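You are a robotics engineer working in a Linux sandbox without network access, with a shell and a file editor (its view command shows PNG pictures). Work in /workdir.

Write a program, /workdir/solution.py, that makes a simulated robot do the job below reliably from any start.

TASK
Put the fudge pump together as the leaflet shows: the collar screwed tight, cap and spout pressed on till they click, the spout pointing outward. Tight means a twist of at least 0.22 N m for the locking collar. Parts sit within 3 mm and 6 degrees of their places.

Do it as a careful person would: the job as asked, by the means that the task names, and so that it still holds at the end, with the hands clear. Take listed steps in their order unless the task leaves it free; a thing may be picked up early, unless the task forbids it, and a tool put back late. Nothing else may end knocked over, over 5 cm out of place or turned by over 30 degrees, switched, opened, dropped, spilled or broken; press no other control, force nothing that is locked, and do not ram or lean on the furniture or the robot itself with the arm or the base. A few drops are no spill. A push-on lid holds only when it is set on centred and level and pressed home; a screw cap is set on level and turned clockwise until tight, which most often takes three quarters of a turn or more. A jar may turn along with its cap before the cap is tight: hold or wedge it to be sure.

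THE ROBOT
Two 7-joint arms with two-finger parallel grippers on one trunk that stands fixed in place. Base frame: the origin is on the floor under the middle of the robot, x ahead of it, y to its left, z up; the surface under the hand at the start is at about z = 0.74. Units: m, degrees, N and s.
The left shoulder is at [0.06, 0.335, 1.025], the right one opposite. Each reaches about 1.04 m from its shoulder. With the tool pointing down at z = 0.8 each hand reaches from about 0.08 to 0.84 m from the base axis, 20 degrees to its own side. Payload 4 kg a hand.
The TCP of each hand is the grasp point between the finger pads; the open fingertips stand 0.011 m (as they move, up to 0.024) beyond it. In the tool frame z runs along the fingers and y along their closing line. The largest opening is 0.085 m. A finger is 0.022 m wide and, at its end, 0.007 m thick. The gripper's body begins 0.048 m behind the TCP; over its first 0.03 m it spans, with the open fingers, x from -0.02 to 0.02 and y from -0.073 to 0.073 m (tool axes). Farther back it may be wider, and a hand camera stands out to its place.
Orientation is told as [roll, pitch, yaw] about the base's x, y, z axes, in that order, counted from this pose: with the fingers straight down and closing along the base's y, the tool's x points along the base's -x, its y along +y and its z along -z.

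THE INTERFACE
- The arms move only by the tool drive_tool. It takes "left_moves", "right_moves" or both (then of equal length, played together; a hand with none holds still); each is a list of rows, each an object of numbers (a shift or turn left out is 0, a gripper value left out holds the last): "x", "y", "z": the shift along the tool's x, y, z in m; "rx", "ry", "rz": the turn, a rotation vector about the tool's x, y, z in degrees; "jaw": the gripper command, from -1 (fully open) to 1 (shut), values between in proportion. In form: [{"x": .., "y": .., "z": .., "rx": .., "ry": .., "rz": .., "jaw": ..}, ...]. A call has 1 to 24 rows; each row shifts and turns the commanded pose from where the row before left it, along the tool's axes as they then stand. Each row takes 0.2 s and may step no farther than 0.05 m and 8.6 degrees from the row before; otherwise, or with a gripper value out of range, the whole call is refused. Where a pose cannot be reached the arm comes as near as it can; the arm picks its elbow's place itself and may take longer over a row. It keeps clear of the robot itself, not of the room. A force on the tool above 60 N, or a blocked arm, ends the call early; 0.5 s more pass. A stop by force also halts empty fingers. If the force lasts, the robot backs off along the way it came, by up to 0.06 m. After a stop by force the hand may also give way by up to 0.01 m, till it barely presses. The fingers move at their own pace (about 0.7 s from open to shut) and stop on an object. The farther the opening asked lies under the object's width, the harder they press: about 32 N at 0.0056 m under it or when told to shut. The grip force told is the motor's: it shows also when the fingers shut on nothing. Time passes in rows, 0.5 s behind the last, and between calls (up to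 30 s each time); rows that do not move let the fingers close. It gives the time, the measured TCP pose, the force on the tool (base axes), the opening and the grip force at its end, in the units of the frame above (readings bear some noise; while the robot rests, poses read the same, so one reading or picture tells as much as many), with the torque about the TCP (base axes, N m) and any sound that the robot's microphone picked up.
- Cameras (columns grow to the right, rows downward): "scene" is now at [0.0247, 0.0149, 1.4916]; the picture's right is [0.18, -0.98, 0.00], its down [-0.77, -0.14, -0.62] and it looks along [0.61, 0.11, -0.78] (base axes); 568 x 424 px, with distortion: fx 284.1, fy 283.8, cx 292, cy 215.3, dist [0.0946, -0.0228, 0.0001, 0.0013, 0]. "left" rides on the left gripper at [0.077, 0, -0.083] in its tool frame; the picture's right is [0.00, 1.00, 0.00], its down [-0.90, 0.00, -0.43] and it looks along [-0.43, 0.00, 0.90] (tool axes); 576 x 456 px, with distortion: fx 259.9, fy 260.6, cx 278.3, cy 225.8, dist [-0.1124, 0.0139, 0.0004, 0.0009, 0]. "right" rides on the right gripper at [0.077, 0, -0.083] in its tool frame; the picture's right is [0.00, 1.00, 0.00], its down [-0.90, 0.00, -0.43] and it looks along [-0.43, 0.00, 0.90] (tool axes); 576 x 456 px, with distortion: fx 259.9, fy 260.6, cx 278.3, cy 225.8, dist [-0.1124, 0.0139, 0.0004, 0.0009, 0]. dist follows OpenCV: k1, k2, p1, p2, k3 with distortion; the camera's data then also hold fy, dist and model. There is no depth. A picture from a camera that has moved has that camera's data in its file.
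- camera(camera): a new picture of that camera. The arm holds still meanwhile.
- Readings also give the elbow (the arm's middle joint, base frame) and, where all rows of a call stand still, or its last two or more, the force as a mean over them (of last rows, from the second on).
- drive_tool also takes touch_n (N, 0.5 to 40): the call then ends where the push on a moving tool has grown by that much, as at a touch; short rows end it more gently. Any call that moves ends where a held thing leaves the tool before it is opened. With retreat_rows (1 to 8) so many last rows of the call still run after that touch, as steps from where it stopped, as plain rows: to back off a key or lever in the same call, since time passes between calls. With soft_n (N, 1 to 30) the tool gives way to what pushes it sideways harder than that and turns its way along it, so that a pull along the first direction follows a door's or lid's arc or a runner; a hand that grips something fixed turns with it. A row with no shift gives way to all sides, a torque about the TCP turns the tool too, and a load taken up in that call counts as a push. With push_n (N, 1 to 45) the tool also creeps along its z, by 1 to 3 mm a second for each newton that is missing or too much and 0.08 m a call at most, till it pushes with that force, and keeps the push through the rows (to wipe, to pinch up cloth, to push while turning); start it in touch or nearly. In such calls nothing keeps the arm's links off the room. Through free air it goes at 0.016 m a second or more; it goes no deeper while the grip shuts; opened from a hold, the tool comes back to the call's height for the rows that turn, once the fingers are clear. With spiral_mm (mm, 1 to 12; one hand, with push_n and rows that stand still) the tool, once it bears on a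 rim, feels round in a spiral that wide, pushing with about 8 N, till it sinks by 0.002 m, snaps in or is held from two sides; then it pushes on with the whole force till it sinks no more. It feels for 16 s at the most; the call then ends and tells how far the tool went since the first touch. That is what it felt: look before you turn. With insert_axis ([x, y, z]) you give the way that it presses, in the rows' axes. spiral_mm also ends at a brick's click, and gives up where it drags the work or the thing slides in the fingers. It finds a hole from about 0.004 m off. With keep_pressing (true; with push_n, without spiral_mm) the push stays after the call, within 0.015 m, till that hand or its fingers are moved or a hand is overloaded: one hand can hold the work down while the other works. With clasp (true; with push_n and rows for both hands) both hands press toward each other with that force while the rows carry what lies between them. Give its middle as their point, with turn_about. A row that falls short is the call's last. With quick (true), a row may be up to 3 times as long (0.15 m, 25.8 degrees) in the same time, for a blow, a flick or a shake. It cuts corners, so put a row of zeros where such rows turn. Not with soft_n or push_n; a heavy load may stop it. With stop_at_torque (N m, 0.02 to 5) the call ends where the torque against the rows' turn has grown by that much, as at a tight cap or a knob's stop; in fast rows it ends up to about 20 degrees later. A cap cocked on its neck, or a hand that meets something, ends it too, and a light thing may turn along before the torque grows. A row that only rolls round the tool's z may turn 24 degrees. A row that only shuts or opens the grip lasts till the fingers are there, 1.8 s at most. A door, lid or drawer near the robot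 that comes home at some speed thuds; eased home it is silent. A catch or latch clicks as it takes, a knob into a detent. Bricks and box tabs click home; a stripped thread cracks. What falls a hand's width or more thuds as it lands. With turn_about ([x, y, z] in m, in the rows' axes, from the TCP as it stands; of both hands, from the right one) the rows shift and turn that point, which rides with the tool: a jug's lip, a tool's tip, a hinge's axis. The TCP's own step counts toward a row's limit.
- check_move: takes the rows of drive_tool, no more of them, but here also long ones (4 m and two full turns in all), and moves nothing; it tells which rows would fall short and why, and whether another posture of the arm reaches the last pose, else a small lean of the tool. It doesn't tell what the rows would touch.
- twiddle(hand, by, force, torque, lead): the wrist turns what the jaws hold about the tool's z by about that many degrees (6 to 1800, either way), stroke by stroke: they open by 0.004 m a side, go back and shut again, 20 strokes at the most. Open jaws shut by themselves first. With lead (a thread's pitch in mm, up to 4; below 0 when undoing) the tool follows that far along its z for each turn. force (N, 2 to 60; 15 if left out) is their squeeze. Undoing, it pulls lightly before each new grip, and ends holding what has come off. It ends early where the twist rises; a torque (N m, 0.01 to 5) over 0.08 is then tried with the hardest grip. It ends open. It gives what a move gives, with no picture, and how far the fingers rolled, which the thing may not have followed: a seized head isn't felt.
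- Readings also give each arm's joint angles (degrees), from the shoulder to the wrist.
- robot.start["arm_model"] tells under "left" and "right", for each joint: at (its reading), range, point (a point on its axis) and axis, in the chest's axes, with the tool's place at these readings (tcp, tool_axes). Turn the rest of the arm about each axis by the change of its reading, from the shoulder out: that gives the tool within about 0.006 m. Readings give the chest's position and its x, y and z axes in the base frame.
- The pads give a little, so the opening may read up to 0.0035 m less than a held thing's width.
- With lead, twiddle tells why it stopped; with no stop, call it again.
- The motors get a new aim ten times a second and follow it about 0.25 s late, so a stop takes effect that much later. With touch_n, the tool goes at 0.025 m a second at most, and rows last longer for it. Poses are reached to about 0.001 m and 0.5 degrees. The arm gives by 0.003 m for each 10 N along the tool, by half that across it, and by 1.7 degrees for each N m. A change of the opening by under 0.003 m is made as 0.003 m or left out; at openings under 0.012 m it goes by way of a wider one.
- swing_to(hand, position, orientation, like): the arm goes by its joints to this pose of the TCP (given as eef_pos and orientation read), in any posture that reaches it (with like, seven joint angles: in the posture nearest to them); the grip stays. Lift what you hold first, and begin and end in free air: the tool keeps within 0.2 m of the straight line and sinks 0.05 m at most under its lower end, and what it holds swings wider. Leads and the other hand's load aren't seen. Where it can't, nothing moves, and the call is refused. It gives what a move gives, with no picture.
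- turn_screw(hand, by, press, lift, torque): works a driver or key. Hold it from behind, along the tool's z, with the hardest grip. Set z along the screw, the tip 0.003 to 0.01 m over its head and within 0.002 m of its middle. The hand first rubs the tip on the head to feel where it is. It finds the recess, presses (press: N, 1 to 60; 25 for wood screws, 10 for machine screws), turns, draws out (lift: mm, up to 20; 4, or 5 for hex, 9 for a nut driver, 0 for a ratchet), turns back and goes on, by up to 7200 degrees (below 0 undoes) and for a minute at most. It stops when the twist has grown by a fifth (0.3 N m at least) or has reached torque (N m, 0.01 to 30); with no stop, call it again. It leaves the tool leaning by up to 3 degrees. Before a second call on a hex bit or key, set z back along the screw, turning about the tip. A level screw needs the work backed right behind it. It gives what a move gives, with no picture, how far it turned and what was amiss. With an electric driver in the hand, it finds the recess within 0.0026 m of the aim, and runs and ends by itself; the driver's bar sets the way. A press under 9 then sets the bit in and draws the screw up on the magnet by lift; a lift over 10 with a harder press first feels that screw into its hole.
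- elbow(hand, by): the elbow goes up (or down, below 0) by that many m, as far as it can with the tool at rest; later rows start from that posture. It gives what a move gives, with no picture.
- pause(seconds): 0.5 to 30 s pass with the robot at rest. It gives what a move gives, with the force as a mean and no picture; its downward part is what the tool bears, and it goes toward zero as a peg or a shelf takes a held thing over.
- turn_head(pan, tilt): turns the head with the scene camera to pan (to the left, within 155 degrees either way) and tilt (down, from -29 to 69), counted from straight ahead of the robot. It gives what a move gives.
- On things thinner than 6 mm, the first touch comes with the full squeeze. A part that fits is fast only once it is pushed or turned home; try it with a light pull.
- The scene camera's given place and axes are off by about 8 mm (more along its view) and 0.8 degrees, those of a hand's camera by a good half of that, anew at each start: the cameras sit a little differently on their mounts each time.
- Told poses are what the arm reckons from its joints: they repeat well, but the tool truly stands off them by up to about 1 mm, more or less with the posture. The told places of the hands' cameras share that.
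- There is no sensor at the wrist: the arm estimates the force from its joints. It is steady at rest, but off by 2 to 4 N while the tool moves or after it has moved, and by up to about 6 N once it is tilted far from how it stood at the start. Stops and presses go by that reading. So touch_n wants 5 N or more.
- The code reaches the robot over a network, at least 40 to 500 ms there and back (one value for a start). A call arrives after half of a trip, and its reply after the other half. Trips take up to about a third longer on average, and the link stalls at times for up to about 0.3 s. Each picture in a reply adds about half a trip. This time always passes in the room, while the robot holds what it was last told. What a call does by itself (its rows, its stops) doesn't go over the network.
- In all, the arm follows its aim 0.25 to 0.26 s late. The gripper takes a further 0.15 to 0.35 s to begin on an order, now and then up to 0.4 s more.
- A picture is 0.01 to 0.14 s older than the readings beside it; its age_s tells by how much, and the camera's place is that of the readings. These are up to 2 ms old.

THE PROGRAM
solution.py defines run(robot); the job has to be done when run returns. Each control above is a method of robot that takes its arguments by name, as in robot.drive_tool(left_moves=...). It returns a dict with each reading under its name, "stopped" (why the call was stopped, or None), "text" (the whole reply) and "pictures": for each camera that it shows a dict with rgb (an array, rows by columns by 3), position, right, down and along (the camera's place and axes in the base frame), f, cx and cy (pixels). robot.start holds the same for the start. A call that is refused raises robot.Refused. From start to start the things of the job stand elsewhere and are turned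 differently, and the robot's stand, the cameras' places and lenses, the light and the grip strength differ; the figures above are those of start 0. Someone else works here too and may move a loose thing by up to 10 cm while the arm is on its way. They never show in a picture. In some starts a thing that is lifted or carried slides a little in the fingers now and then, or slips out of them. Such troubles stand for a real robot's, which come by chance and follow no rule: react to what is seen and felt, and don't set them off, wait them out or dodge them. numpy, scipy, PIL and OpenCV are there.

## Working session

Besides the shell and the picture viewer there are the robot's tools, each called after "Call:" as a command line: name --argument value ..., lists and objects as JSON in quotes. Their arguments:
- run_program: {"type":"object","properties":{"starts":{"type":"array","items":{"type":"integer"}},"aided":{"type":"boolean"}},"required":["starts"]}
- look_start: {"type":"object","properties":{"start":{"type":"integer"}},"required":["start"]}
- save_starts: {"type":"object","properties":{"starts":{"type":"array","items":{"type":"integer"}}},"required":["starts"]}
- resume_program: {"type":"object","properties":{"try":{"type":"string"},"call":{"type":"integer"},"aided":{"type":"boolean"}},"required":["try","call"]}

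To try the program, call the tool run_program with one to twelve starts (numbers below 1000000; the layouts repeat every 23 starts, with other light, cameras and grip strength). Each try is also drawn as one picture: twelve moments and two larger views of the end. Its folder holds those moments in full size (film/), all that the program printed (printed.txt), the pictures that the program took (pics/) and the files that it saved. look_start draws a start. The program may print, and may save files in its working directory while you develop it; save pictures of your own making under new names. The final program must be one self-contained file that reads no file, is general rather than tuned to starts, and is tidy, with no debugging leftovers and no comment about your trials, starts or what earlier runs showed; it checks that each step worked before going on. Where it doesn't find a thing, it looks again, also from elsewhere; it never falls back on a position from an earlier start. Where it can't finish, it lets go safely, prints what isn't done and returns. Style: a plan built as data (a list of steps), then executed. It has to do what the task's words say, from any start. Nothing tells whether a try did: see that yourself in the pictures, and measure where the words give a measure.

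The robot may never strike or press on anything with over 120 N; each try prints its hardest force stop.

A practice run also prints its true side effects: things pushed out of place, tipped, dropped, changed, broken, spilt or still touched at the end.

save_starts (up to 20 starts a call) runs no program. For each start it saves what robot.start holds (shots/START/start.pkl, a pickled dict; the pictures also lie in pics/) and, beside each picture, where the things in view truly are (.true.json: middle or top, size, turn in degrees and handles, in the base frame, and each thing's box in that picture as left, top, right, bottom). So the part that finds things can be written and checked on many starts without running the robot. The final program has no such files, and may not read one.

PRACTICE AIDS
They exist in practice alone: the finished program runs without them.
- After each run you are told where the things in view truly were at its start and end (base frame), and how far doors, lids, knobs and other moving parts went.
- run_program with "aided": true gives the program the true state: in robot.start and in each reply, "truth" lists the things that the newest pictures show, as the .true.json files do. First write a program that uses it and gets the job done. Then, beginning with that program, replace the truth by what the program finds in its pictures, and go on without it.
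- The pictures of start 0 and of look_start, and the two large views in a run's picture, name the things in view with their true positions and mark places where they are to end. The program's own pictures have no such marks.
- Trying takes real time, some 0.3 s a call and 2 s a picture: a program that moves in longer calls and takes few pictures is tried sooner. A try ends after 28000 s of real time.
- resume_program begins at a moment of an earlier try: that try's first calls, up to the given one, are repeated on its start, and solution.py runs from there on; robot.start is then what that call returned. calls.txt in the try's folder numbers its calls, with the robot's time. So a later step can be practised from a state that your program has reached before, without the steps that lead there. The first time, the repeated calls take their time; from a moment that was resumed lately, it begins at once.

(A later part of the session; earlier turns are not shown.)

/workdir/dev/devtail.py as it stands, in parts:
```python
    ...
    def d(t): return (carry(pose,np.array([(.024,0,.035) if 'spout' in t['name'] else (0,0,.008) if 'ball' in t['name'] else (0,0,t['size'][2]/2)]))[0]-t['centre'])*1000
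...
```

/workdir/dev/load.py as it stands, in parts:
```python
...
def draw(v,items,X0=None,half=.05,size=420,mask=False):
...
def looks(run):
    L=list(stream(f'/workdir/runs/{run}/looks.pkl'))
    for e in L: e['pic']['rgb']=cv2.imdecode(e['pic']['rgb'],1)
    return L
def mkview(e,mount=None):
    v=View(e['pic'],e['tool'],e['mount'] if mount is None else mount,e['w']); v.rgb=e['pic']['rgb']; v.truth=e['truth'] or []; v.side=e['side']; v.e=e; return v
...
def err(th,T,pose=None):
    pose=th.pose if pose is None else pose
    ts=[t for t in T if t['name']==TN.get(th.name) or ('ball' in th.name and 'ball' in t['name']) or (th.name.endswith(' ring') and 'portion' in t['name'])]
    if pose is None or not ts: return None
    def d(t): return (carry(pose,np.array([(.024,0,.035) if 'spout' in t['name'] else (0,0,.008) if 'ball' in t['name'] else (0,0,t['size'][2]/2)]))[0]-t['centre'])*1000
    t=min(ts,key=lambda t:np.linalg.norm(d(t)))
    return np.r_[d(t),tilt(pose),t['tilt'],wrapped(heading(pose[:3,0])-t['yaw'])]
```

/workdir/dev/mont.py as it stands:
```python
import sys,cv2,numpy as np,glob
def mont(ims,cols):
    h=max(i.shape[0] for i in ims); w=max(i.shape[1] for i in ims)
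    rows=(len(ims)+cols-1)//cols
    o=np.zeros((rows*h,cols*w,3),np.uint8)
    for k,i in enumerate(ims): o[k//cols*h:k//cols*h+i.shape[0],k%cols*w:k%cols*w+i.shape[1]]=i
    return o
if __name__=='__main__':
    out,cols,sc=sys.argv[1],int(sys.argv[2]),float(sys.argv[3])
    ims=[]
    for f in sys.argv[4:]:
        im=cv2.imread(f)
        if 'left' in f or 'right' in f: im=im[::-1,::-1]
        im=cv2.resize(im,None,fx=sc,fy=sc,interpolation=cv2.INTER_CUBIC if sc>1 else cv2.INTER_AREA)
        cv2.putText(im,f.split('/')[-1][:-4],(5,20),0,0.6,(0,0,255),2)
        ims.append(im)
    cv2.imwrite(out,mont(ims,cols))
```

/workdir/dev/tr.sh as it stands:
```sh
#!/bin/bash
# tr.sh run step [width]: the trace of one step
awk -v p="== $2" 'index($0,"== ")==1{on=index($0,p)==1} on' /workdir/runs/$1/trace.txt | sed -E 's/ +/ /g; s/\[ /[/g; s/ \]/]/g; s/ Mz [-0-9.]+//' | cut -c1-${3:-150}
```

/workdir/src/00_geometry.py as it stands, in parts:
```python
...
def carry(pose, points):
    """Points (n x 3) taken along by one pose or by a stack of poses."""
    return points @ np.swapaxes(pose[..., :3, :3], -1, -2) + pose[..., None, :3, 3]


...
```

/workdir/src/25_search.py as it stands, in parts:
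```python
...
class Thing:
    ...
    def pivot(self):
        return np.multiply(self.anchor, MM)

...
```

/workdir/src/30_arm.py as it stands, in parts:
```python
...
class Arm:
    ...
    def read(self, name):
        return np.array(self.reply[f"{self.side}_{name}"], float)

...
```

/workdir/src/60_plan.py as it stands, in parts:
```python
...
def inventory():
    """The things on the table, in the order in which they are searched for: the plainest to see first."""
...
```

View /workdir/pics/q.png

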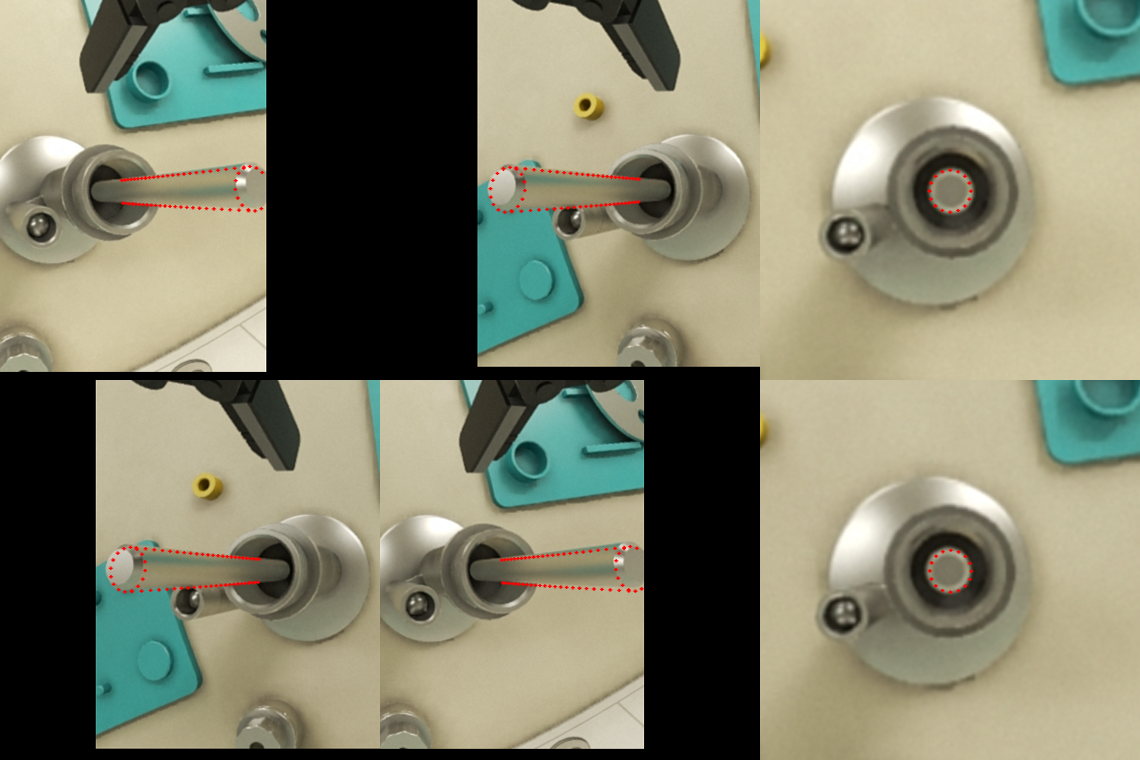

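```bash
cd /workdir; python dev/n2.py cover 028_start1009; python - <<'EOF'
__name__='x'; exec(open('/workdir/dev/n2.py').read())
L=looks('028_start1009'); inv={t.name:t for t in inventory()}
for e in L:
    if 390<e['n']<440: b=inv['body']; b.pose=e['poses']['body']; print(e['n'],err(b,e['truth']))
EOF
grep -n -B12 -A3 "arm was stopped" runs/028_start{1051,1049}/trace.txt | cut -d- -f3- | sed -E 's/ +/ /g' | cut -c1-200
```

```text
028_start1009 [0.47 0.52 0.59 0.6  0.54 0.49 0.44 0.39 0.34 0.29]  cover score 0.23 None
028_start1009 [0.24 0.26 0.25 0.24 0.26 0.26 0.24 0.23 0.21 0.2 ]  cover score 0.28 None
394 [ 0.5  -0.48 -0.38  0.    0.   -0.08]
413 [ 0.77 -0.62 -0.36  0.    0.   -0.38]
417 [ 0.77 -0.62 -0.36  0.    0.   -0.38]
421 [ 0.77 -0.62 -0.36  0.    0.   -0.38]
426 [  6.34   5.53   0.     0.     0.   -10.62]
430 [  6.34   5.53   0.     0.     0.   -10.62]
434 [  6.34   5.53   0.     0.     0.   -10.62]
438 [  5.39   3.4    0.01   0.     0.   -10.72]
 316 picture
 refit spring err [ 0.3 0.9 -0. ] tilt 0.0/180 
 317 t542 r drive 2 {'touch_n': 10} [543.6 56.9 815.5] F [-2.3 -1.3 1.5] Mz -0.13 w 45.1 
 319 t544 r drive 1 {'touch_n': 10} [544.3 56.1 816. ] F [-1.4 -0.2 -0.5] Mz 0.00 w 45.1 
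 321 t546 r drive 1 {'touch_n': 10} [544.2 57.5 814.8] F [-3.5 -0.4 0.6] Mz -0.16 w 45.1 
 323 t549 r drive 1 {'touch_n': 10} [543.4 57.1 815.9] F [-2.6 2.2 0.7] Mz 0.00 w 45.1 
 325 t552 r drive 5 {'touch_n': 8} [537.8 69.2 794.9] F [-2.2 0.9 0.2] Mz -0.18 w 45.1 
 327 t554 r drive 1 [536.4 70.1 795. ] F [-1.2 1.9 1.5] Mz -0.05 w 45.1 
 329 t557 r drive 1 jaw [536.7 70.2 795.5] F [-1.2 0. 1.3] Mz -0.14 w 32.9 
 331 t559 r drive 3 [537. 70.2 825.8] F [-1.7 0.4 -0.9] Mz -0.09 w 32.9 
 333 t562 r swing [ 536.6 70.5 1003.1] F [-2.2 3.8 -0.1] Mz 0.00 w 32.9 [ 22 46 -3 56 -33 82 99]
 334 t564 r swing [537.3 70.8 989.8] F [-1. 1.7 0.2] Mz -0.07 w 0.0 stopped (right): the held thing left the tool thud [ 23 43 -4 61 -28 74 91]
runs/028_start1051/trace.txt:257: SETBACK the arm was stopped on its way
 336 t568 r swing [ 539.2 -253.6 1023.7] F [-1. 1.6 0.8] Mz -0.04 w 0.0 [ -4 21 -3 88 -17 67 62]
 337 t570 r swing [ 359.7 -467.3 1020.3] F [ 0.8 0. -1. ] Mz 0.06 w 0.0 [-26 -2 4 114 -6 59 32]
 339 t574 l swing [523.8 160.3 894.9] F [-0.6 0.1 -0.8] Mz -0.11 w 85.1 [ 17 26 -2 107 -4 33 13]

 762 t1055 r drive 1 jaw [ 615. -391.4 918.2] F [-0.9 0.6 0.4] Mz 0.10 w 38.1 
 764 t1059 r swing [ 735.8 -304.5 914.6] F [-0.3 1.3 1.6] Mz -0.06 w 38.1 [ -3 44 14 77 -53 52 88]
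 765 t1061 r swing [ 748.7 -355.4 906.3] F [ 0.2 0.8 -0.3] Mz 0.20 w 38.1 [-17 62 0 40 -35 82 100]
 766 t1062 r swing [ 749.1 -356.1 812.7] F [0.4 1.1 0.8] Mz 0.22 w 38.1 [-17 67 1 45 -37 74 107]
 769 picture
 refit first ring err [-2.1 2.9 -0.2] tilt 0.0/0 
 770 t1066 r drive 2 {'touch_n': 10} [ 752.7 -338.4 786.7] F [-0.8 -1.5 -1.2] Mz 0.21 w 38.1 
 772 t1069 r drive 5 {'touch_n': 8} [ 756.3 -325.3 767.2] F [-0.4 -0.6 0.6] Mz 0.16 w 38.1 
 774 t1071 r drive 1 jaw [ 756.3 -325.3 767.4] F [-0.1 -0.5 0.2] Mz 0.13 w 25.7 
 776 t1074 r drive 4 [ 756.5 -325.4 797. ] F [-0.5 1.5 -0.2] Mz -0.11 w 25.7 
 778 t1076 r swing [ 756.8 -325.9 914.4] F [-0.3 1.6 -0.2] Mz -0.03 w 25.7 [-15 61 0 40 -35 81 97]
 779 t1078 r swing [ 753.7 -223.7 928.3] F [0. 7.3 2. ] Mz -0.01 w 0.0 stopped (right): the held thing left the tool thud [ -6 55 -2 50 -35 72 89]
runs/028_start1049/trace.txt:552: SETBACK the arm was stopped on its way
 781 t1085 r swing [ 694.1 -165.7 907.5] F [-0.3 0.2 0.3] Mz 0.00 w 0.0 [16 43 1 71 1 51 -6]
 782 t1086 r swing [ 694.1 -165.8 894.8] F [-1.1 0.7 1.3] Mz 0.14 w 0.0 [16 44 1 72 1 50 -7]
 784 t1088 r drive 1 jaw [ 694.2 -165.8 895.2] F [-1.1 0.7 1.4] Mz 0.14 w 85.3 
```

```bash
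cd /workdir; dev/tr.sh 028_start1051 "put the spring" 150 | grep -v -E "swing|picture|searched|drive [1-4] \[|drive . \{'touch_n': 10" | head -100
```

```text
== put the spring in 185
 refit spring err [-0.5 0.8 -0.5] tilt 88.6/90 
 picking spring aside=False left cost 3.5 swivel 0 w 33.1 lean 60 bearing 151 0.8s
 204 t327 l drive 1 jaw [668.7 303.5 917.1] F [1.1 0.6 -0.6] w 45.1 
 refit spring err [-0.2 1.1 -1.] tilt 91.1/90 
 214 t350 l drive 5 {'touch_n': 8} [777.7 224.3 764.7] F [0.4 0.4 0.4] w 45.1 
 216 t353 l drive 1 jaw [777.6 223.3 766.1] F [0.1 -2.7 1.1] w 32.6 
 sight_load spring err [-0.8 -2. 2.1] tilt 0.3/179 like 0.55 held [-38.3 0. 34.7] 59.9 
 sight_load spring err [-0.3 -2.7 0.8] tilt 10.2/179 like 0.64 held [-36. 0.1 39.2] 50.0 
 238 t393 l drive 10 {'touch_n': 7} [649.3 56.6 908.3] F [0.4 0.4 1.9] w 32.6 stopped in row 5 (left): TOUCH 
 above 24.5 
 240 t412 l drive 2 {'push_n': 8, 'spiral_mm': 3, 'T': [(-170.0, 0.757), (-85.0, 0.798)]} [651.2 55.3 905.] F [2.2 -1.7 7.7] w 32.6 
 above 17.2 
 SETBACK the spring stopped 17.2 mm short of its seat
 sight_load spring err [1.7 -2.9 0.3] tilt 0.1/169 like 0.65 held [-36. 0.1 39.5] 49.9 
 sight_load spring err [2.2 -2.3 -0.3] tilt 0.1/169 like 0.65 held [-36.4 0.1 40.] 50.0 
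 264 t442 l drive 10 {'touch_n': 7} [646.4 58.9 908.4] F [-0.4 -0.5 0.8] w 32.6 stopped in row 5 (left): TOUCH 
 above 23.8 
 266 t460 l drive 2 {'push_n': 8, 'spiral_mm': 3, 'T': [(-170.0, 0.757), (-85.0, 0.798)]} [647.1 58.4 907.4] F [-0.6 0.8 6.5] w 32.6 
 above 22.7 
 above -0.1 
 SETBACK the spring stopped 22.7 mm short of its seat
 sight_load spring err [-1.9 -4.6 -0.6] tilt 0.5/164 like 0.73 held [-36. 0.1 40.4] 49.6 
 284 t488 l drive 15 {'touch_n': 7} [530.5 66.5 796.3] F [0.4 0.9 1.9] w 32.6 stopped in row 15 (left): TOUCH 
 286 t491 l drive 1 jaw [530.5 66.5 796.3] F [0.3 0.6 1.4] w 45.5 
 288 t494 l drive 5 [547.8 96.6 825.] F [0.4 0.5 1.2] w 45.5 
 294 t507 l drive 1 jaw [551.4 127.5 895.1] F [-0.7 1. 0.5] w 85.1 
 refit spring err [0.5 0.7 -0.] tilt 0.0/180 
 picking spring aside=False right cost 1.3 swivel 0 w 33.1 lean 35 bearing 117 1.7s
 306 t523 r drive 1 jaw [360.1 -467.1 1019.9] F [0.9 1.5 0.6] w 45.1 
 refit spring err [0.3 0.9 -0.] tilt 0.0/180 
 325 t552 r drive 5 {'touch_n': 8} [537.8 69.2 794.9] F [-2.2 0.9 0.2] w 45.1 
 329 t557 r drive 1 jaw [536.7 70.2 795.5] F [-1.2 0. 1.3] w 32.9 
 SETBACK the arm was stopped on its way
 refit spring err [0. 0.3 -0.6] tilt 92.1/90 
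 refit spring err [-0.3 1.1 -0.5] tilt 89.1/90 
 picking spring aside=False right cost 4.8 swivel 0 w 33.1 lean 75 bearing -73 0.8s
 363 t606 r drive 1 jaw [359.8 -467.1 1020.] F [0. 1.7 0.] w 45.1 
 refit spring err [-0.6 0.9 -0.6] tilt 90.5/90 
 376 t630 r drive 5 {'touch_n': 8} [544.3 107.2 767.6] F [-1.1 1.1 1.2] w 45.1 
 378 t632 r drive 1 jaw [544.6 107. 767.7] F [-1.5 0.9 1.9] w 32.6 
 sight_load spring err [6.6 -3.1 1.1] tilt 28.5/5 like 0.66 held [-35.1 -0. 37.7] 46.7 
 391 t655 r drive 5 [643.7 50.4 916.6] F [2.7 0.3 1.9] w 32.6 
 sight_load spring err [5.8 -2.4 -2.3] tilt 1.3/23 like 0.52 held [-35.1 -0.1 38.] 45.8 
 403 t668 r drive 10 {'touch_n': 7} [644.5 50.7 907.9] F [1.8 -0.4 2.1] w 32.6 stopped in row 4 (right): TOUCH 
 above 25.2 
 405 t686 r drive 2 {'push_n': 8, 'spiral_mm': 3, 'T': [(-170.0, 0.757), (-70.0, 0.798)]} [640.2 48.4 905.8] F [1.5 0.9 8.4] w 32.6 
 above 22.7 
 above 0.4 
 SETBACK the spring stopped 22.7 mm short of its seat
 sight_load spring err [6.4 1.6 -2.6] tilt 0.8/25 like 0.55 held [-35. -0. 38.] 46.4 
 sight_load spring err [4.7 2.9 -2.3] tilt 0.6/24 like 0.49 held [-35.5 -0.1 37.4] 47.1 
 426 t713 r drive 10 {'touch_n': 7} [631.9 54.2 904.9] F [-0.8 1.3 1.6] w 32.6 stopped in row 6 (right): TOUCH 
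 above 22.4 
 428 t731 r drive 2 {'push_n': 8, 'spiral_mm': 3, 'T': [(-170.0, 0.757), (-69.0, 0.798)]} [631.4 52.9 904.2] F [4. 9.4 6.5] w 32.6 
 above 21.9 
 above 0.4 
 SETBACK the spring stopped 21.9 mm short of its seat
 sight_load spring err [-3.3 5.3 -2.8] tilt 0.3/27 like 0.49 held [-35.6 -0.1 37.3] 46.9 
 447 t767 r drive 15 {'touch_n': 7} [487.9 -23.2 793.] F [-2.3 2.2 -0.1] w 32.6 stopped in row 15 (right): TOUCH 
 449 t770 r drive 1 jaw [488. -23.4 793.2] F [-2.2 1.6 0.2] w 45.1 
 451 t773 r drive 5 [504.9 -51.1 823.9] F [-3. 2.1 -0.2] w 45.1 
 457 t786 r drive 1 jaw [484.7 -107.9 895.2] F [-0.8 0.6 0.2] w 85.1 
 refit spring err [-0.8 1.3 -0.] tilt 0.0/0 
 refit spring err [-0.1 -0.1 -0.] tilt 0.0/0 
 picking spring aside=False left cost 1.4 swivel 0 w 33.1 lean 35 bearing -91 2.3s
 481 t820 l drive 1 jaw [360.1 469.1 1019.8] F [0.4 -0.5 -1.] w 45.1 
 refit spring err [-0.2 -0.6 -0.1] tilt 0.0/0 
 493 t841 l drive 6 {'touch_n': 8} [502. -40.7 795.3] F [0.4 -0.3 -1.7] w 45.1 
 495 t844 l drive 1 jaw [502.2 -40.7 795.5] F [0.6 -0.2 -1.4] w 32.6 
 sight_load spring err [0.3 0.2 -1.] tilt 1.0/1 like 0.65 held [-26.5 0.1 49.5] 35.9 
 sight_load spring err [0.7 -0.7 -1.2] tilt 0.3/2 like 0.72 held [-26.6 0. 50.] 35.3 
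 523 t886 l drive 10 {'touch_n': 7} [627.1 57.4 886.5] F [2.1 -1.3 -0.9] w 32.6 
 above -0.5 
 above -0.5 
 525 t889 l drive 1 jaw [627.1 57.4 886.7] F [1.1 -0.4 -0.5] w 45.5 
 527 t892 l drive 5 [601.7 61.9 923.7] F [0.3 0.4 0.2] w 45.5 
 532 t902 l drive 1 jaw [585.9 79.5 929.4] F [0.1 0.7 -0.2] w 85.1 
 sight_seat spring score 0.76 dz 0.0 yaw 0.0 err [-1.1 0.5 -0.] tilt 0.0/0 
```

```bash
cd /workdir; cat > dev/h4.py <<'EOF'
exec(open('/workdir/dev/load.py').read())
# h4.py part half run:n,n ... : in-hand looks with the prior pose drawn
inv={t.name:t for t in inventory()}; part=inv[sys.argv[1]]; half=float(sys.argv[2]); ims=[]
for a in sys.argv[3:]:
    run,ks=a.split(':'); L=[e for e in looks(run) if e['load']==part.name]
    for k in map(int,ks.split(',')):
        e=L[k]; v=mkview(e); pose=e['tool']@e['held']; c=carry(pose,part.pivot[None])[0]
        print(run,k,e['n'],err(part,e['truth'],pose))
        ims.append(np.vstack([draw(v,[],c,half,380),draw(v,[(part.shape,pose)],c,half,380,mask=True)]))
cv2.imwrite('/workdir/pics/q.png',np.hstack(ims))
EOF
python dev/h4.py spring .045 028_start1051:0,1,5,6
```

```text
028_start1051 0 225 [ -0.76  -2.68   2.06   0.02 179.    45.18]
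028_start1051 1 229 [ -0.27  -1.91   1.43   0.33 179.    45.18]
028_start1051 5 390 [  2.91  -1.44   1.02   0.18   5.   -74.87]
028_start1051 6 394 [  5.99  -2.47  -2.12   0.51  23.   -74.46]
```

View /workdir/pics/q.png

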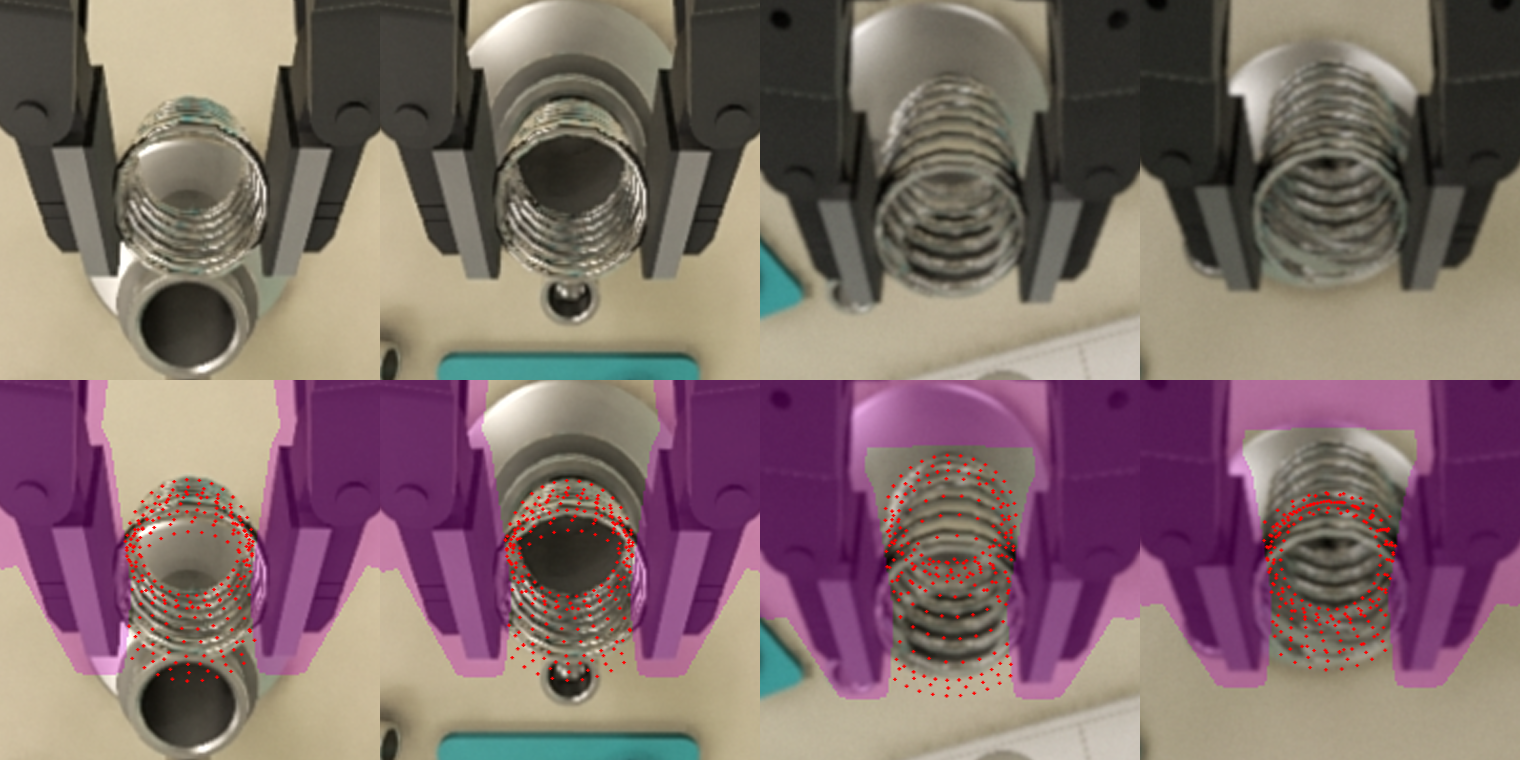

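```bash
cd /workdir; cat > dev/h5.py <<'EOF'
exec(open('/workdir/dev/load.py').read())
inv={t.name:t for t in inventory()}; part=inv[sys.argv[1]]
f=lambda x:'--' if x is None else f'{np.hypot(x[0],x[1]):.1f},{x[2]:.1f},{min(abs(x[3]-x[4]),abs(180-x[3]-x[4])):.0f}'
for run in sorted(glob.glob('/workdir/runs/02[48]_*')):
    run=run.split('/')[-1]; L=looks(run); out=[]; first=None
    for i,e in enumerate(L):
        if e['load']!=part.name: first=None; continue
        if first is None: first=e['held']; out.append('| a%.0f'%np.degrees(np.arctan2(first[0,2],-first[2,2])))
        out.append(f"[{f(err(part,e['truth'],e['tool']@first))} / {f(err(part,e['truth'],e['tool']@e['held']))}]")
    print(run[9:],*out)
EOF
python dev/h5.py spring; grep -c "" /dev/null; for r in runs/02[48]_*; do echo -n "$(basename $r | cut -c10-): "; awk '/^==/{s=$0} /spiral/{printf "%s; ", substr(s,4,18)}' $r/trace.txt; echo; done
```

```text
48 | a35 [0.5,-0.2,0 / 0.5,-0.2,0] [0.1,-0.5,0 / 0.4,-0.8,1]
49 | a35 [0.6,-0.1,0 / 0.6,-0.1,0] [0.3,-0.3,0 / 0.8,0.1,0]
51 | a35 [0.7,0.3,0 / 0.7,0.3,0] [0.6,0.4,0 / 0.6,0.7,1]
52 | a35 [0.6,-0.1,0 / 0.6,-0.1,0] [0.1,-0.5,0 / 0.8,-0.8,1]
54 | a35 [0.7,0.2,0 / 0.7,0.2,0] [0.2,0.4,0 / 0.3,0.1,0]
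55 | a35 [0.5,0.0,0 / 0.5,0.0,0] [0.2,0.1,0 / 0.7,-0.3,2]
57 | a35 [0.7,-0.2,0 / 0.7,-0.2,0] [1.5,0.1,0 / 2.0,-0.0,1]
59 | a35 [1.0,0.2,0 / 1.0,0.2,0] [0.3,-0.1,0 / 0.4,0.1,1]
1004 | a35 [0.7,-0.3,1 / 0.7,-0.3,1] [0.2,0.0,0 / 0.1,0.5,1]
1009 | a35 [0.4,-0.2,0 / 0.4,-0.2,0] [1.3,0.2,1 / 3.3,0.2,3]
1011 | a35 [1.0,-0.4,0 / 1.0,-0.4,0] [0.7,0.4,0 / 0.9,-0.1,1]
1025 | a35 [0.3,0.1,1 / 0.3,0.1,1] [0.5,-0.1,0 / 0.4,-0.1,0]
1030 | a35 [1.1,-0.1,0 / 1.1,-0.1,0] [0.9,-0.1,0 / 0.8,-0.3,1]
1031 | a36 [0.9,0.3,1 / 0.9,0.3,1] [0.8,-0.3,0 / 3.4,-1.3,3]
1049 | a35 [0.1,-0.1,0 / 0.1,-0.1,0] [0.7,-0.6,0 / 0.6,0.1,1]
1051 | a60 [2.8,2.1,1 / 2.8,2.1,1] [2.6,1.4,1 / 1.9,1.4,1] [3.1,1.1,1 / 3.1,0.5,11] [2.8,1.1,1 / 3.1,0.3,11] [4.3,0.8,6 / 4.6,-0.6,16] | a75 [3.2,1.0,5 / 3.2,1.0,5] [2.9,-0.2,5 / 6.5,-2.1,22] [3.2,-0.5,5 / 6.3,-2.7,25] [2.3,-0.3,5 / 6.0,-2.3,24] [3.1,-0.8,1 / 6.4,-2.8,27] | a35 [0.4,-0.8,1 / 0.4,-0.8,1] [1.0,-0.6,1 / 1.0,-0.8,2]
1052 | a35 [0.4,-0.0,0 / 0.4,-0.0,0] [0.1,-0.6,0 / 0.2,-0.8,0]
0
48: put the spring in ; press the spout on; 
49: 
51: 
52: 
54: put the spring in ; put the plunger in; put the plunger in; put the plunger in; put the plunger in; put the plunger in; 
55: put the spring in ; press the cap on 8; press the cap on 8; press the cap on 8; 
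57: put the spring in ; 
59: 
1004: screw the collar o; press the spout on; 
1009: put the spring in ; 
1011: press the spout on; 
1025: put the spring in ; 
1030: screw the collar o; 
1031: put the spring in ; 
1049: put the spring in ; press the spout on; 
1051: put the spring in ; put the spring in ; put the spring in ; put the spring in ; put the second rin; press the spout on; 
1052: 
```

```bash
cd /workdir; for r in 1025 1049; do dev/tr.sh 028_start$r "screw the collar" 150 | grep -B14 -A2 SETBACK | grep -v swing; echo; done; dev/tr.sh 028_start1052 "drop the other" 150 | grep -B10 -A12 SETBACK | grep -v -E "swing|picture"; echo; dev/tr.sh 028_start1004 "drop the other" 150 | grep -v -E "swing|picture" | head -40
```

```text
 421 picture
 searched collar 3v 0.04 score 0.55 err [0.5 0.8 0.] tilt 0.0/0 0.4s
 searched collar 3v 0.28 score 0.55 err [0.5 0.8 0.] tilt 0.0/0 0.8s
 refit collar err [0.5 0.8 0.] tilt 0.0/0 
 picking collar aside=False right cost 1.3 swivel 0 w 39.2 lean 35 bearing 49 3.0s
 422 t684 r drive 1 jaw [653.7 -250.1 917.5] F [-0.2 1.4 -0.4] w 51.2 
 428 picture
 refit collar err [0.4 0.7 0.] tilt 0.0/0 
 429 t694 r drive 2 {'touch_n': 10} [762.3 -160.2 805.7] F [0.7 1.8 1.] w 51.2 
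 431 t696 r drive 1 {'touch_n': 10} [763.1 -161.4 806.] F [1. 2.1 0.8] w 51.2 
 433 t698 r drive 5 {'touch_n': 8} [772.2 -150.3 785.2] F [0.5 1.1 1.7] w 51.2 
 435 t701 r drive 1 jaw [772.2 -150.4 785.6] F [0.6 1.2 1.6] w 0.0 
 SETBACK the fingers did not shut on the collar as they should

 searched collar 3v 0.28 score 0.48 err [1.6 3. -6.] tilt 0.0/15 0.6s
 refit collar err [1.9 3.2 -5.9] tilt 0.0/15 
 picking collar aside=False left cost 1.3 swivel 0 w 39.2 lean 35 bearing 14 2.2s
 463 t612 l drive 1 jaw [575.1 -76.1 1009.9] F [0.3 1.8 -0.6] w 51.2 
 469 picture
 refit collar err [1.7 3.7 -5.9] tilt 0.0/15 
 470 t623 l drive 2 {'touch_n': 10} [606.4 -26.9 807.2] F [-0.4 3.1 0.7] w 51.2 
 472 t625 l drive 1 {'touch_n': 10} [606.6 -27.5 805.6] F [1.1 2. -0.3] w 51.2 
 474 t627 l drive 1 {'touch_n': 10} [606.7 -28.1 807.2] F [0.6 2.2 0.] w 51.2 
 476 t629 l drive 1 {'touch_n': 10} [606.6 -26.6 806.3] F [2.2 2.1 0.3] w 51.2 
 478 t631 l drive 5 {'touch_n': 8} [618.9 -25.5 788.1] F [-1.2 1.5 5.9] w 52.1 
 480 t634 l drive 1 jaw [619.4 -23.6 786.3] F [1. 0.9 0.3] w 52.1 
 SETBACK the fingers did not shut on the collar as they should
 483 t637 l drive 1 jaw [619.4 -23.6 786.5] F [1. 1.3 0.1] w 63.9 
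 485 t640 l drive 5 [594.3 -30.3 823.1] F [2.3 2.7 -1.2] w 63.9 

 searched second ball 3v 0.04 score 1.37 err [0. 0.1 -5.2] tilt 0.0/0 0.3s
 searched second ball 3v 0.28 score 1.37 err [0. 0.1 -5.2] tilt 0.0/0 0.3s
 refit second ball err [0.4 -1. -5.2] tilt 0.0/0 
 picking second ball aside=False NONE 0.5s
 picking second ball aside=True NONE 0.5s
 SETBACK the second ball cannot be grasped where it lies
 searched second ball 3v 0.04 score 1.47 err [0.1 0.2 -5.2] tilt 0.0/0 0.3s
 searched second ball 3v 0.28 score 1.47 err [0.1 0.2 -5.2] tilt 0.0/0 0.3s
 refit second ball err [0.3 0.7 -5.2] tilt 0.0/0 
 picking second ball aside=False left cost 5.1 swivel 0 w 15.8 lean 12 bearing -62 0.8s

== drop the other valve ball in 124
 searched second ball 3v 0.04 score 1.15 err [-0.1 -0.4 0.8] tilt 0.0/0 0.2s
 searched second ball 3v 0.28 score 1.15 err [-0.1 -0.4 0.8] tilt 0.0/0 0.3s
 refit second ball err [1.3 0. 0.7] tilt 0.0/0 
 picking second ball aside=False left cost 0.0 swivel 0 w 15.8 lean -0 bearing -40 2.9s
 138 t225 l drive 1 jaw [513.1 57.5 1010.] F [0.7 0.8 -0.8] w 28.1 
 refit second ball err [1.4 0. 0.7] tilt 0.0/0 
 145 t235 l drive 2 {'touch_n': 10} [559.8 29.9 790.3] F [1.9 -0.7 1.3] w 28.1 
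 147 t238 l drive 6 {'touch_n': 8} [559.3 29.8 765.1] F [0. 1.1 1.4] w 28.1 
 149 t240 l drive 1 jaw [559.3 29.9 765.2] F [-0.1 1.1 1.4] w 13.9 
 151 t243 l drive 4 [559.1 30.3 796.] F [1. 0.4 -0.2] w 13.9 
 SETBACK the second ball cannot be set down as it sits in the hand
 SETBACK the second ball cannot be set down as it sits in the hand
 sight_load second ball err [-0.4 0.2 1.3] tilt 0.2/1 like 1.35 held [-1.3 -0. 25.2] -0.0 
 161 t257 l drive 3 [479.8 39.1 805.1] F [-2.3 1. 0.4] w 13.9 
 163 t262 l drive 15 {'touch_n': 7} [479.4 39.6 765.1] F [-0.1 0.5 1.4] w 13.9 stopped in row 15 (left): TOUCH 
 165 t264 l drive 1 jaw [479.6 39.5 765.1] F [0.2 0.5 0.4] w 27.5 
 167 t267 l drive 5 [479.3 39.2 810.] F [-0.1 0.1 0.4] w 27.5 
 173 t276 l drive 1 jaw [468. 47.7 895.] F [1.1 -0.5 -0.6] w 85.3 
 searched second ball 3v 0.04 score 1.03 err [-0.6 -0.7 0.8] tilt 0.0/1 0.2s
 searched second ball 3v 0.28 score 1.03 err [-0.6 -0.7 0.8] tilt 0.0/1 0.3s
 refit second ball err [1.2 -0.2 0.8] tilt 0.0/1 
 picking second ball aside=False right cost 1.7 swivel 0 w 15.8 lean 12 bearing 167 3.7s
 185 t295 r drive 1 jaw [359.7 -469.5 1020.] F [-0.7 0.4 -0.1] w 28.1 
 refit second ball err [1.1 -0.2 0.8] tilt 0.0/1 
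 196 t315 r drive 2 {'touch_n': 10} [486.9 37.5 791.4] F [0.4 -0.4 1.5] w 28.1 
 198 t317 r drive 1 {'touch_n': 10} [488.2 37.5 791.6] F [-0.2 -0.1 1.1] w 28.1 
 200 t320 r drive 5 {'touch_n': 8} [482.3 40.6 766.7] F [0.2 1.4 0.4] w 28.1 
 202 t322 r drive 1 [483.2 38.8 767.] F [0.2 1.3 0.1] w 28.1 
 204 t325 r drive 1 jaw [483.1 38.9 767.] F [0.2 1.3 0.1] w 13.9 
 206 t328 r drive 4 [482.8 38.4 797.2] F [0.8 -0.6 0.6] w 13.9 
 sight_load second ball err [0.3 -0.5 -0.1] tilt 0.1/1 like 1.18 held [-1.9 -0. 27.6] 12.1 
 214 t340 r drive 3 [700. 0.7 890.6] F [-0.8 0.1 -0.2] w 13.9 
 216 t342 r drive 1 [699.7 0.6 889.7] F [-0.5 0.1 -0.1] w 13.9 
 sight_load second ball err [-0.3 -0.4 0.4] tilt 0.1/1 like 1.26 held [-1.8 -0. 27.7] 12.1 
 220 t346 r drive 1 [700.6 -0.2 885.5] F [0.3 -0.3 1.5] w 13.9 
 222 t348 r drive 1 [699.7 0.4 885.2] F [-0.3 1.1 -0.8] w 13.9 
 224 t350 r drive 1 [699.8 0.1 884.8] F [-0.2 0.9 -0.5] w 13.9 
 226 t352 r drive 1 [699.8 0. 885.9] F [-0.3 0.9 -0.4] w 13.9 
 228 t354 r drive 2 {'touch_n': 7} [700.7 0.4 881.8] F [-0.1 0.6 -0.6] w 13.9 
```

```bash
cd /workdir; awk '/^== screw/{on=1} /^== put the first ring/{on=0} on' runs/028_start1051/trace.txt | sed -E 's/ +/ /g; s/\[ /[/g; s/ \]/]/g' | grep -E "wind|sight_seat|SETBACK|push_n|above|picking" | sed -E "s/'push_n': 30, //; s/'stop_at_torque'/sat/" | cut -c1-175
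```

```text
 picking collar aside=False right cost 1.3 swivel 0 w 39.2 lean 35 bearing 80 2.6s
 above -0.2 
 above -0.2 
 766 t1248 l drive 5 {'T': [(171.0, 0.867), (-69.0, 0.798)]} [633. 56.5 892.] F [-7.9 3.2 26.8] Mz -0.24 w 38.5 
 767 t1253 l drive 24 {sat: 0.28, 'T': [(113.0, 0.867), (-70.0, 0.798)]} [633.6 56.9 892.] F [-0.6 0. 2.3] Mz -0.10 w 38.9 stopped in row 13 (left): TORQUE 
 768 t1254 l drive 5 {'T': [(113.0, 0.867), (-70.0, 0.798)]} [633.6 56.9 891.9] F [-8.1 4.5 29.5] Mz -0.15 w 38.9 
 769 t1255 l drive 1 {'T': [(109.0, 0.867), (-70.0, 0.798)]} [633.7 56.8 891.9] F [-10.1 5.3 29.5] Mz -0.12 w 38.9 
 770 t1256 l drive 1 {'T': [(105.0, 0.867), (-70.0, 0.798)]} [633.8 56.8 891.8] F [-10.3 6.8 31.] Mz -0.02 w 38.9 
 771 t1257 l drive 1 {'T': [(101.0, 0.867), (-70.0, 0.798)]} [633.9 56.8 891.8] F [-9.8 5. 30.6] Mz -0.15 w 38.9 
 772 t1260 l drive 10 {sat: 0.28, 'T': [(51.0, 0.866), (-70.0, 0.798)]} [634.5 56.3 891.3] F [-8.5 7.3 30.2] Mz -0.16 w 38.9 
 wind False idle -0.20 
 787 t1282 l drive 5 {'T': [(50.0, 0.866), (-70.0, 0.798)]} [634.4 55.9 891.4] F [-5.1 3.3 25.7] Mz -0.14 w 38.5 
 788 t1284 l drive 24 {sat: 0.28, 'T': [(21.0, 0.866), (-70.0, 0.798)]} [634.2 55.5 891.3] F [2.3 0. -0.6] Mz -0.05 w 38.5 stopped in row 7 (left): TORQUE 
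 789 t1286 l drive 5 {'T': [(21.0, 0.866), (-70.0, 0.798)]} [634.2 55.5 891.2] F [-7.2 5.1 29.2] Mz -0.09 w 38.5 
 790 t1287 l drive 1 {'T': [(17.0, 0.866), (-70.0, 0.798)]} [634.2 55.5 891.2] F [-7.4 4.2 31.] Mz 0.06 w 38.5 
 791 t1288 l drive 1 {'T': [(14.0, 0.866), (-70.0, 0.798)]} [634.2 55.5 891.2] F [-7.7 4.2 30.3] Mz 0.02 w 38.5 
 792 t1288 l drive 1 {'T': [(10.0, 0.866), (-70.0, 0.798)]} [634.2 55.5 891.1] F [-7.9 4.1 29.5] Mz -0.03 w 38.5 
 793 t1292 l drive 16 {sat: 0.28, 'T': [(-70.0, 0.866), (-70.0, 0.798)]} [633.4 55.5 890.7] F [-8.6 4.8 29.9] Mz -0.07 w 38.5 
 wind False idle -0.18 
 812 t1318 l drive 5 {'T': [(-71.0, 0.866), (-70.0, 0.798)]} [635.1 55.4 890.9] F [-6.9 3.9 27.] Mz -0.05 w 38.5 
 813 t1324 l drive 24 {sat: 0.28, 'T': [(169.0, 0.865), (-70.0, 0.798)]} [633.2 55.3 890.1] F [-10.2 1.5 30.6] Mz -0.01 w 38.9 
 wind False idle -0.15 
 828 t1346 l drive 5 {'T': [(170.0, 0.865), (-70.0, 0.798)]} [634.8 55.7 890.2] F [-7.9 2.5 25.9] Mz -0.17 w 38.5 
 829 t1348 l drive 24 {sat: 0.28, 'T': [(136.0, 0.865), (-70.0, 0.798)]} [634.7 55.3 890.] F [-1.8 -3.1 -0.4] Mz 0.05 w 38.5 stopped in row 8 (left): TORQUE 
 830 t1350 l drive 5 {'T': [(136.0, 0.865), (-70.0, 0.798)]} [634.7 55.3 890.] F [-11.3 3.4 29.6] Mz 0.02 w 38.5 
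 831 t1351 l drive 1 {'T': [(132.0, 0.865), (-70.0, 0.798)]} [634.6 55.3 889.9] F [-9.5 3. 29.5] Mz 0.15 w 38.5 
 832 t1352 l drive 1 {'T': [(128.0, 0.865), (-70.0, 0.798)]} [634.6 55.3 889.9] F [-9.4 3.2 29.2] Mz 0.18 w 38.5 
 833 t1353 l drive 1 {'T': [(124.0, 0.865), (-70.0, 0.798)]} [634.6 55.3 889.9] F [-9. 4.3 30.3] Mz 0.14 w 38.5 
 wind True idle -0.13 
 sight_seat collar score 0.49 dz 3.0 yaw 0.0 err [-0.7 -0.1 -0.6] tilt 0.0/0 
 SETBACK the collar is not seen in its place
 sight_seat collar score 0.48 dz 3.2 yaw 0.0 err [-0.8 -0.1 -0.5] tilt 0.0/0 
 882 t1419 l drive 5 {'T': [(126.0, 0.865), (-70.0, 0.798)]} [634.8 55.8 889.7] F [-6.1 4.5 25.5] Mz -0.24 w 38.5 
 883 t1424 l drive 24 {sat: 0.28, 'T': [(60.0, 0.864), (-70.0, 0.798)]} [635.1 55.7 889.4] F [-2. -0.1 3.] Mz 0.03 w 38.5 stopped in row 14 (left): TORQUE 
 884 t1426 l drive 5 {'T': [(60.0, 0.864), (-70.0, 0.798)]} [635.1 55.7 889.4] F [-9.9 3.9 28.6] Mz 0.01 w 38.5 
 885 t1427 l drive 1 {'T': [(56.0, 0.864), (-70.0, 0.798)]} [635.1 55.6 889.4] F [-8. 4. 28.5] Mz 0.02 w 38.5 
 886 t1428 l drive 1 {'T': [(52.0, 0.864), (-70.0, 0.798)]} [635.1 55.6 889.3] F [-7.8 3.6 28.5] Mz 0.06 w 38.5 
 887 t1429 l drive 1 {'T': [(48.0, 0.864), (-70.0, 0.798)]} [635.2 55.6 889.3] F [-9.9 4. 30.1] Mz 0.02 w 38.5 
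 888 t1431 l drive 9 {sat: 0.28, 'T': [(6.0, 0.864), (-70.0, 0.798)]} [635.1 55.7 889.3] F [-8.1 5.1 29.9] Mz -0.05 w 38.5 
 wind False idle 0.03 
 901 t1451 l drive 5 {'T': [(6.0, 0.864), (-70.0, 0.798)]} [635.7 56.8 889.5] F [-5.8 3. 25.4] Mz 0.06 w 38.5 
 902 t1456 l drive 24 {sat: 0.28, 'T': [(-114.0, 0.863), (-70.0, 0.798)]} [635.4 54.5 888.5] F [-1.8 3.3 29.9] Mz 0.02 w 38.9 
 wind False idle -0.02 
 917 t1479 l drive 5 {'T': [(-114.0, 0.863), (-70.0, 0.798)]} [635.2 56. 888.9] F [-5.5 2.1 25.] Mz -0.01 w 38.5 
 918 t1484 l drive 24 {sat: 0.28, 'T': [(126.0, 0.863), (-70.0, 0.798)]} [635.4 55.2 887.9] F [-3. 1.9 30.] Mz -0.15 w 38.9 
 wind False idle -0.03 
 933 t1506 l drive 5 {'T': [(125.0, 0.863), (-70.0, 0.798)]} [635.2 55.9 888.] F [-6.3 3.5 24.9] Mz -0.06 w 38.5 
 934 t1512 l drive 24 {sat: 0.28, 'T': [(6.0, 0.862), (-70.0, 0.798)]} [635.5 55.2 887.3] F [-8.8 4.9 31.4] Mz -0.11 w 38.5 
 wind False idle -0.06 
 949 t1534 l drive 5 {'T': [(5.0, 0.862), (-70.0, 0.798)]} [635.5 55.7 887.6] F [-7.3 3.8 24.8] Mz -0.17 w 38.5 
 950 t1536 l drive 24 {sat: 0.28, 'T': [(-31.0, 0.862), (-70.0, 0.798)]} [635.8 55.6 887.3] F [1. -0.2 0.9] Mz 0.14 w 38.5 stopped in row 8 (left): TORQUE 
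 951 t1538 l drive 5 {'T': [(-31.0, 0.862), (-70.0, 0.798)]} [635.8 55.5 887.2] F [-8.6 3.8 29.3] Mz 0.14 w 38.5 
 952 t1539 l drive 1 {'T': [(-35.0, 0.862), (-70.0, 0.798)]} [635.9 55.5 887.2] F [-8.7 5.4 30.] Mz 0.09 w 38.5 
 953 t1540 l drive 1 {'T': [(-39.0, 0.862), (-70.0, 0.798)]} [635.9 55.5 887.2] F [-9.4 4.7 30.8] Mz 0.06 w 38.5 
 954 t1541 l drive 1 {'T': [(-43.0, 0.862), (-70.0, 0.798)]} [635.9 55.4 887.2] F [-8. 5.3 30.] Mz 0.04 w 38.5 
 955 t1544 l drive 14 {sat: 0.28, 'T': [(-115.0, 0.861), (-70.0, 0.798)]} [636. 54.8 886.8] F [-8.6 5.2 29.8] Mz -0.16 w 38.5 
 wind False idle -0.08 
 970 t1566 l drive 5 {'T': [(-115.0, 0.861), (-70.0, 0.798)]} [636.1 55.8 886.6] F [-5.6 3.9 25.9] Mz -0.12 w 38.5 
 971 t1570 l drive 24 {sat: 0.28, 'T': [(167.0, 0.861), (-70.0, 0.798)]} [636.5 55. 886.2] F [-1.8 0. 3.3] Mz -0.15 w 38.5 stopped in row 18 (left): TORQUE 
 972 t1572 l drive 5 {'T': [(167.0, 0.861), (-70.0, 0.798)]} [636.5 55. 886.2] F [-10.6 3.7 29.7] Mz -0.09 w 38.5 
 973 t1573 l drive 1 {'T': [(164.0, 0.861), (-70.0, 0.798)]} [636.5 55. 886.2] F [-9.3 4.4 29.4] Mz 0.12 w 38.9 
 974 t1574 l drive 1 {'T': [(161.0, 0.861), (-70.0, 0.798)]} [636.4 54.9 886.2] F [-10. 3.8 30.4] Mz 0.44 w 38.9 
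 wind True idle -0.09 
 sight_seat collar score 0.44 dz -1.1 yaw 0.0 err [-0. -0.8 -0.8] tilt 0.0/0 
```

```bash
cd /workdir; cat > dev/tq.py <<'EOF'
import glob,re,sys
for f in sorted(sum([glob.glob(f'/workdir/runs/{p}_*/trace.txt') for p in sys.argv[1:]],[])):
    tests=[]; cur=None; out=[]; tot=0
    for l in open(f):
        m=re.search(r"drive (\d+) +\{'push_n': \d+,? ?(.*?)\} .*Mz (-?[\d.]+) w [\d.]+ (.*)",l)
        if m and 'spiral' not in l:
            n=int(m[1]); T=re.findall(r'\((-?[\d.]+), ([\d.]+)\)',m[2]); mz=float(m[3])
            if 'TORQUE' in l: cur=[]; tests.append(cur)
            elif 'stop_at' in l: cur=None
            elif cur is not None: cur.append((mz,T))
        m=re.match(r' wind (\w+) idle (-?[\d.]+)',l)
        if m:
            idle=float(m[2])
            for k,t in enumerate(tests):
                last=k==len(tests)-1 and m[1]=='True'
                v=[round(a-idle,2) for a,_ in t]
                if last or max(v)>0.22: out.append(('TIGHT ' if last else 'no ')+str(v)+(' z%s c%s b%s'%(t[-1][1][0][1],[int(float(x[1][0][0])) for x in t],[int(float(x[1][1][0])) for x in t]) if last and len(t[-1][1])>1 else ''))
            tot+=len(tests); tests=[]; cur=None
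    print(f.split('/')[-2][9:],tot,'; '.join(out))
EOF
python dev/tq.py 021 024 028
```

```text
23 1 TIGHT [-0.06, 0.56, 0.77, 0.78] z0.861 c[-38, -41, -43, -47] b[-90, -90, -90, -92]
27 2 TIGHT [0.0, 0.51, 0.73, 1.0] z0.861 c[104, 101, 97, 95] b[-92, -92, -92, -92]
30 2 TIGHT [-0.15, 0.81, 1.0, 0.57] z0.861 c[138, 136, 133, 132] b[-90, -90, -90, -90]
35 2 TIGHT [-0.15, 0.75, 0.74, 0.35] z0.861 c[-16, -18, -20, -20] b[-97, -97, -97, -97]
39 0 
42 0 
44 3 TIGHT [0.02, 0.28, 0.69, 0.88] z0.861 c[-127, -130, -133, -136] b[-90, -90, -90, -90]
45 0 
48 4 TIGHT [0.07, 0.21, 0.82] z0.861 c[97, 94, 91] b[-90, -90, -90]
49 2 TIGHT [-0.2, 0.21, 0.73] z0.861 c[-50, -53, -56] b[-98, -98, -98]
51 1 TIGHT [-0.08, 0.47, 0.91] z0.861 c[-20, -23, -26] b[-90, -91, -91]
52 2 TIGHT [-0.23, 0.55] z0.861 c[-60, -61] b[-100, -100]
54 4 TIGHT [-0.14, 0.54] z0.861 c[100, 97] b[-85, -85]
55 1 TIGHT [-0.03, 0.49, 0.93] z0.861 c[156, 153, 150] b[-93, -93, -93]
57 4 TIGHT [-0.04, 0.6] z0.861 c[147, 144] b[-90, -90]
59 1 TIGHT [0.07, 0.52, 0.87] z0.861 c[-3, -6, -9] b[-90, -90, -90]
1004 2 TIGHT [0.05, 0.49, 0.73] z0.861 c[-132, -135, -138] b[-85, -85, -85]
1009 0 
1011 1 TIGHT [-0.06, 0.4, 0.95] z0.861 c[160, 158, 155] b[-93, -93, -93]
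1025 1 TIGHT [0.13, 0.48, 0.66] z0.861 c[29, 26, 24] b[-89, -89, -89]
1030 2 TIGHT [-0.22, 0.42, 0.23, 0.25] z0.861 c[66, 63, 62, 61] b[-85, -85, -85, -85]
1031 1 TIGHT [-0.15, 0.73] z0.861 c[-36, -38] b[-87, -87]
1049 1 TIGHT [-0.19, 0.26, 0.68] z0.861 c[-125, -128, -131] b[-91, -91, -91]
1051 6 no [0.09, 0.24, 0.2, 0.15]; TIGHT [0.15, 0.28, 0.31, 0.27] z0.865 c[136, 132, 128, 124] b[-70, -70, -70, -70]; TIGHT [0.0, 0.21, 0.53] z0.861 c[167, 164, 161] b[-70, -70, -70]
1052 0 
```

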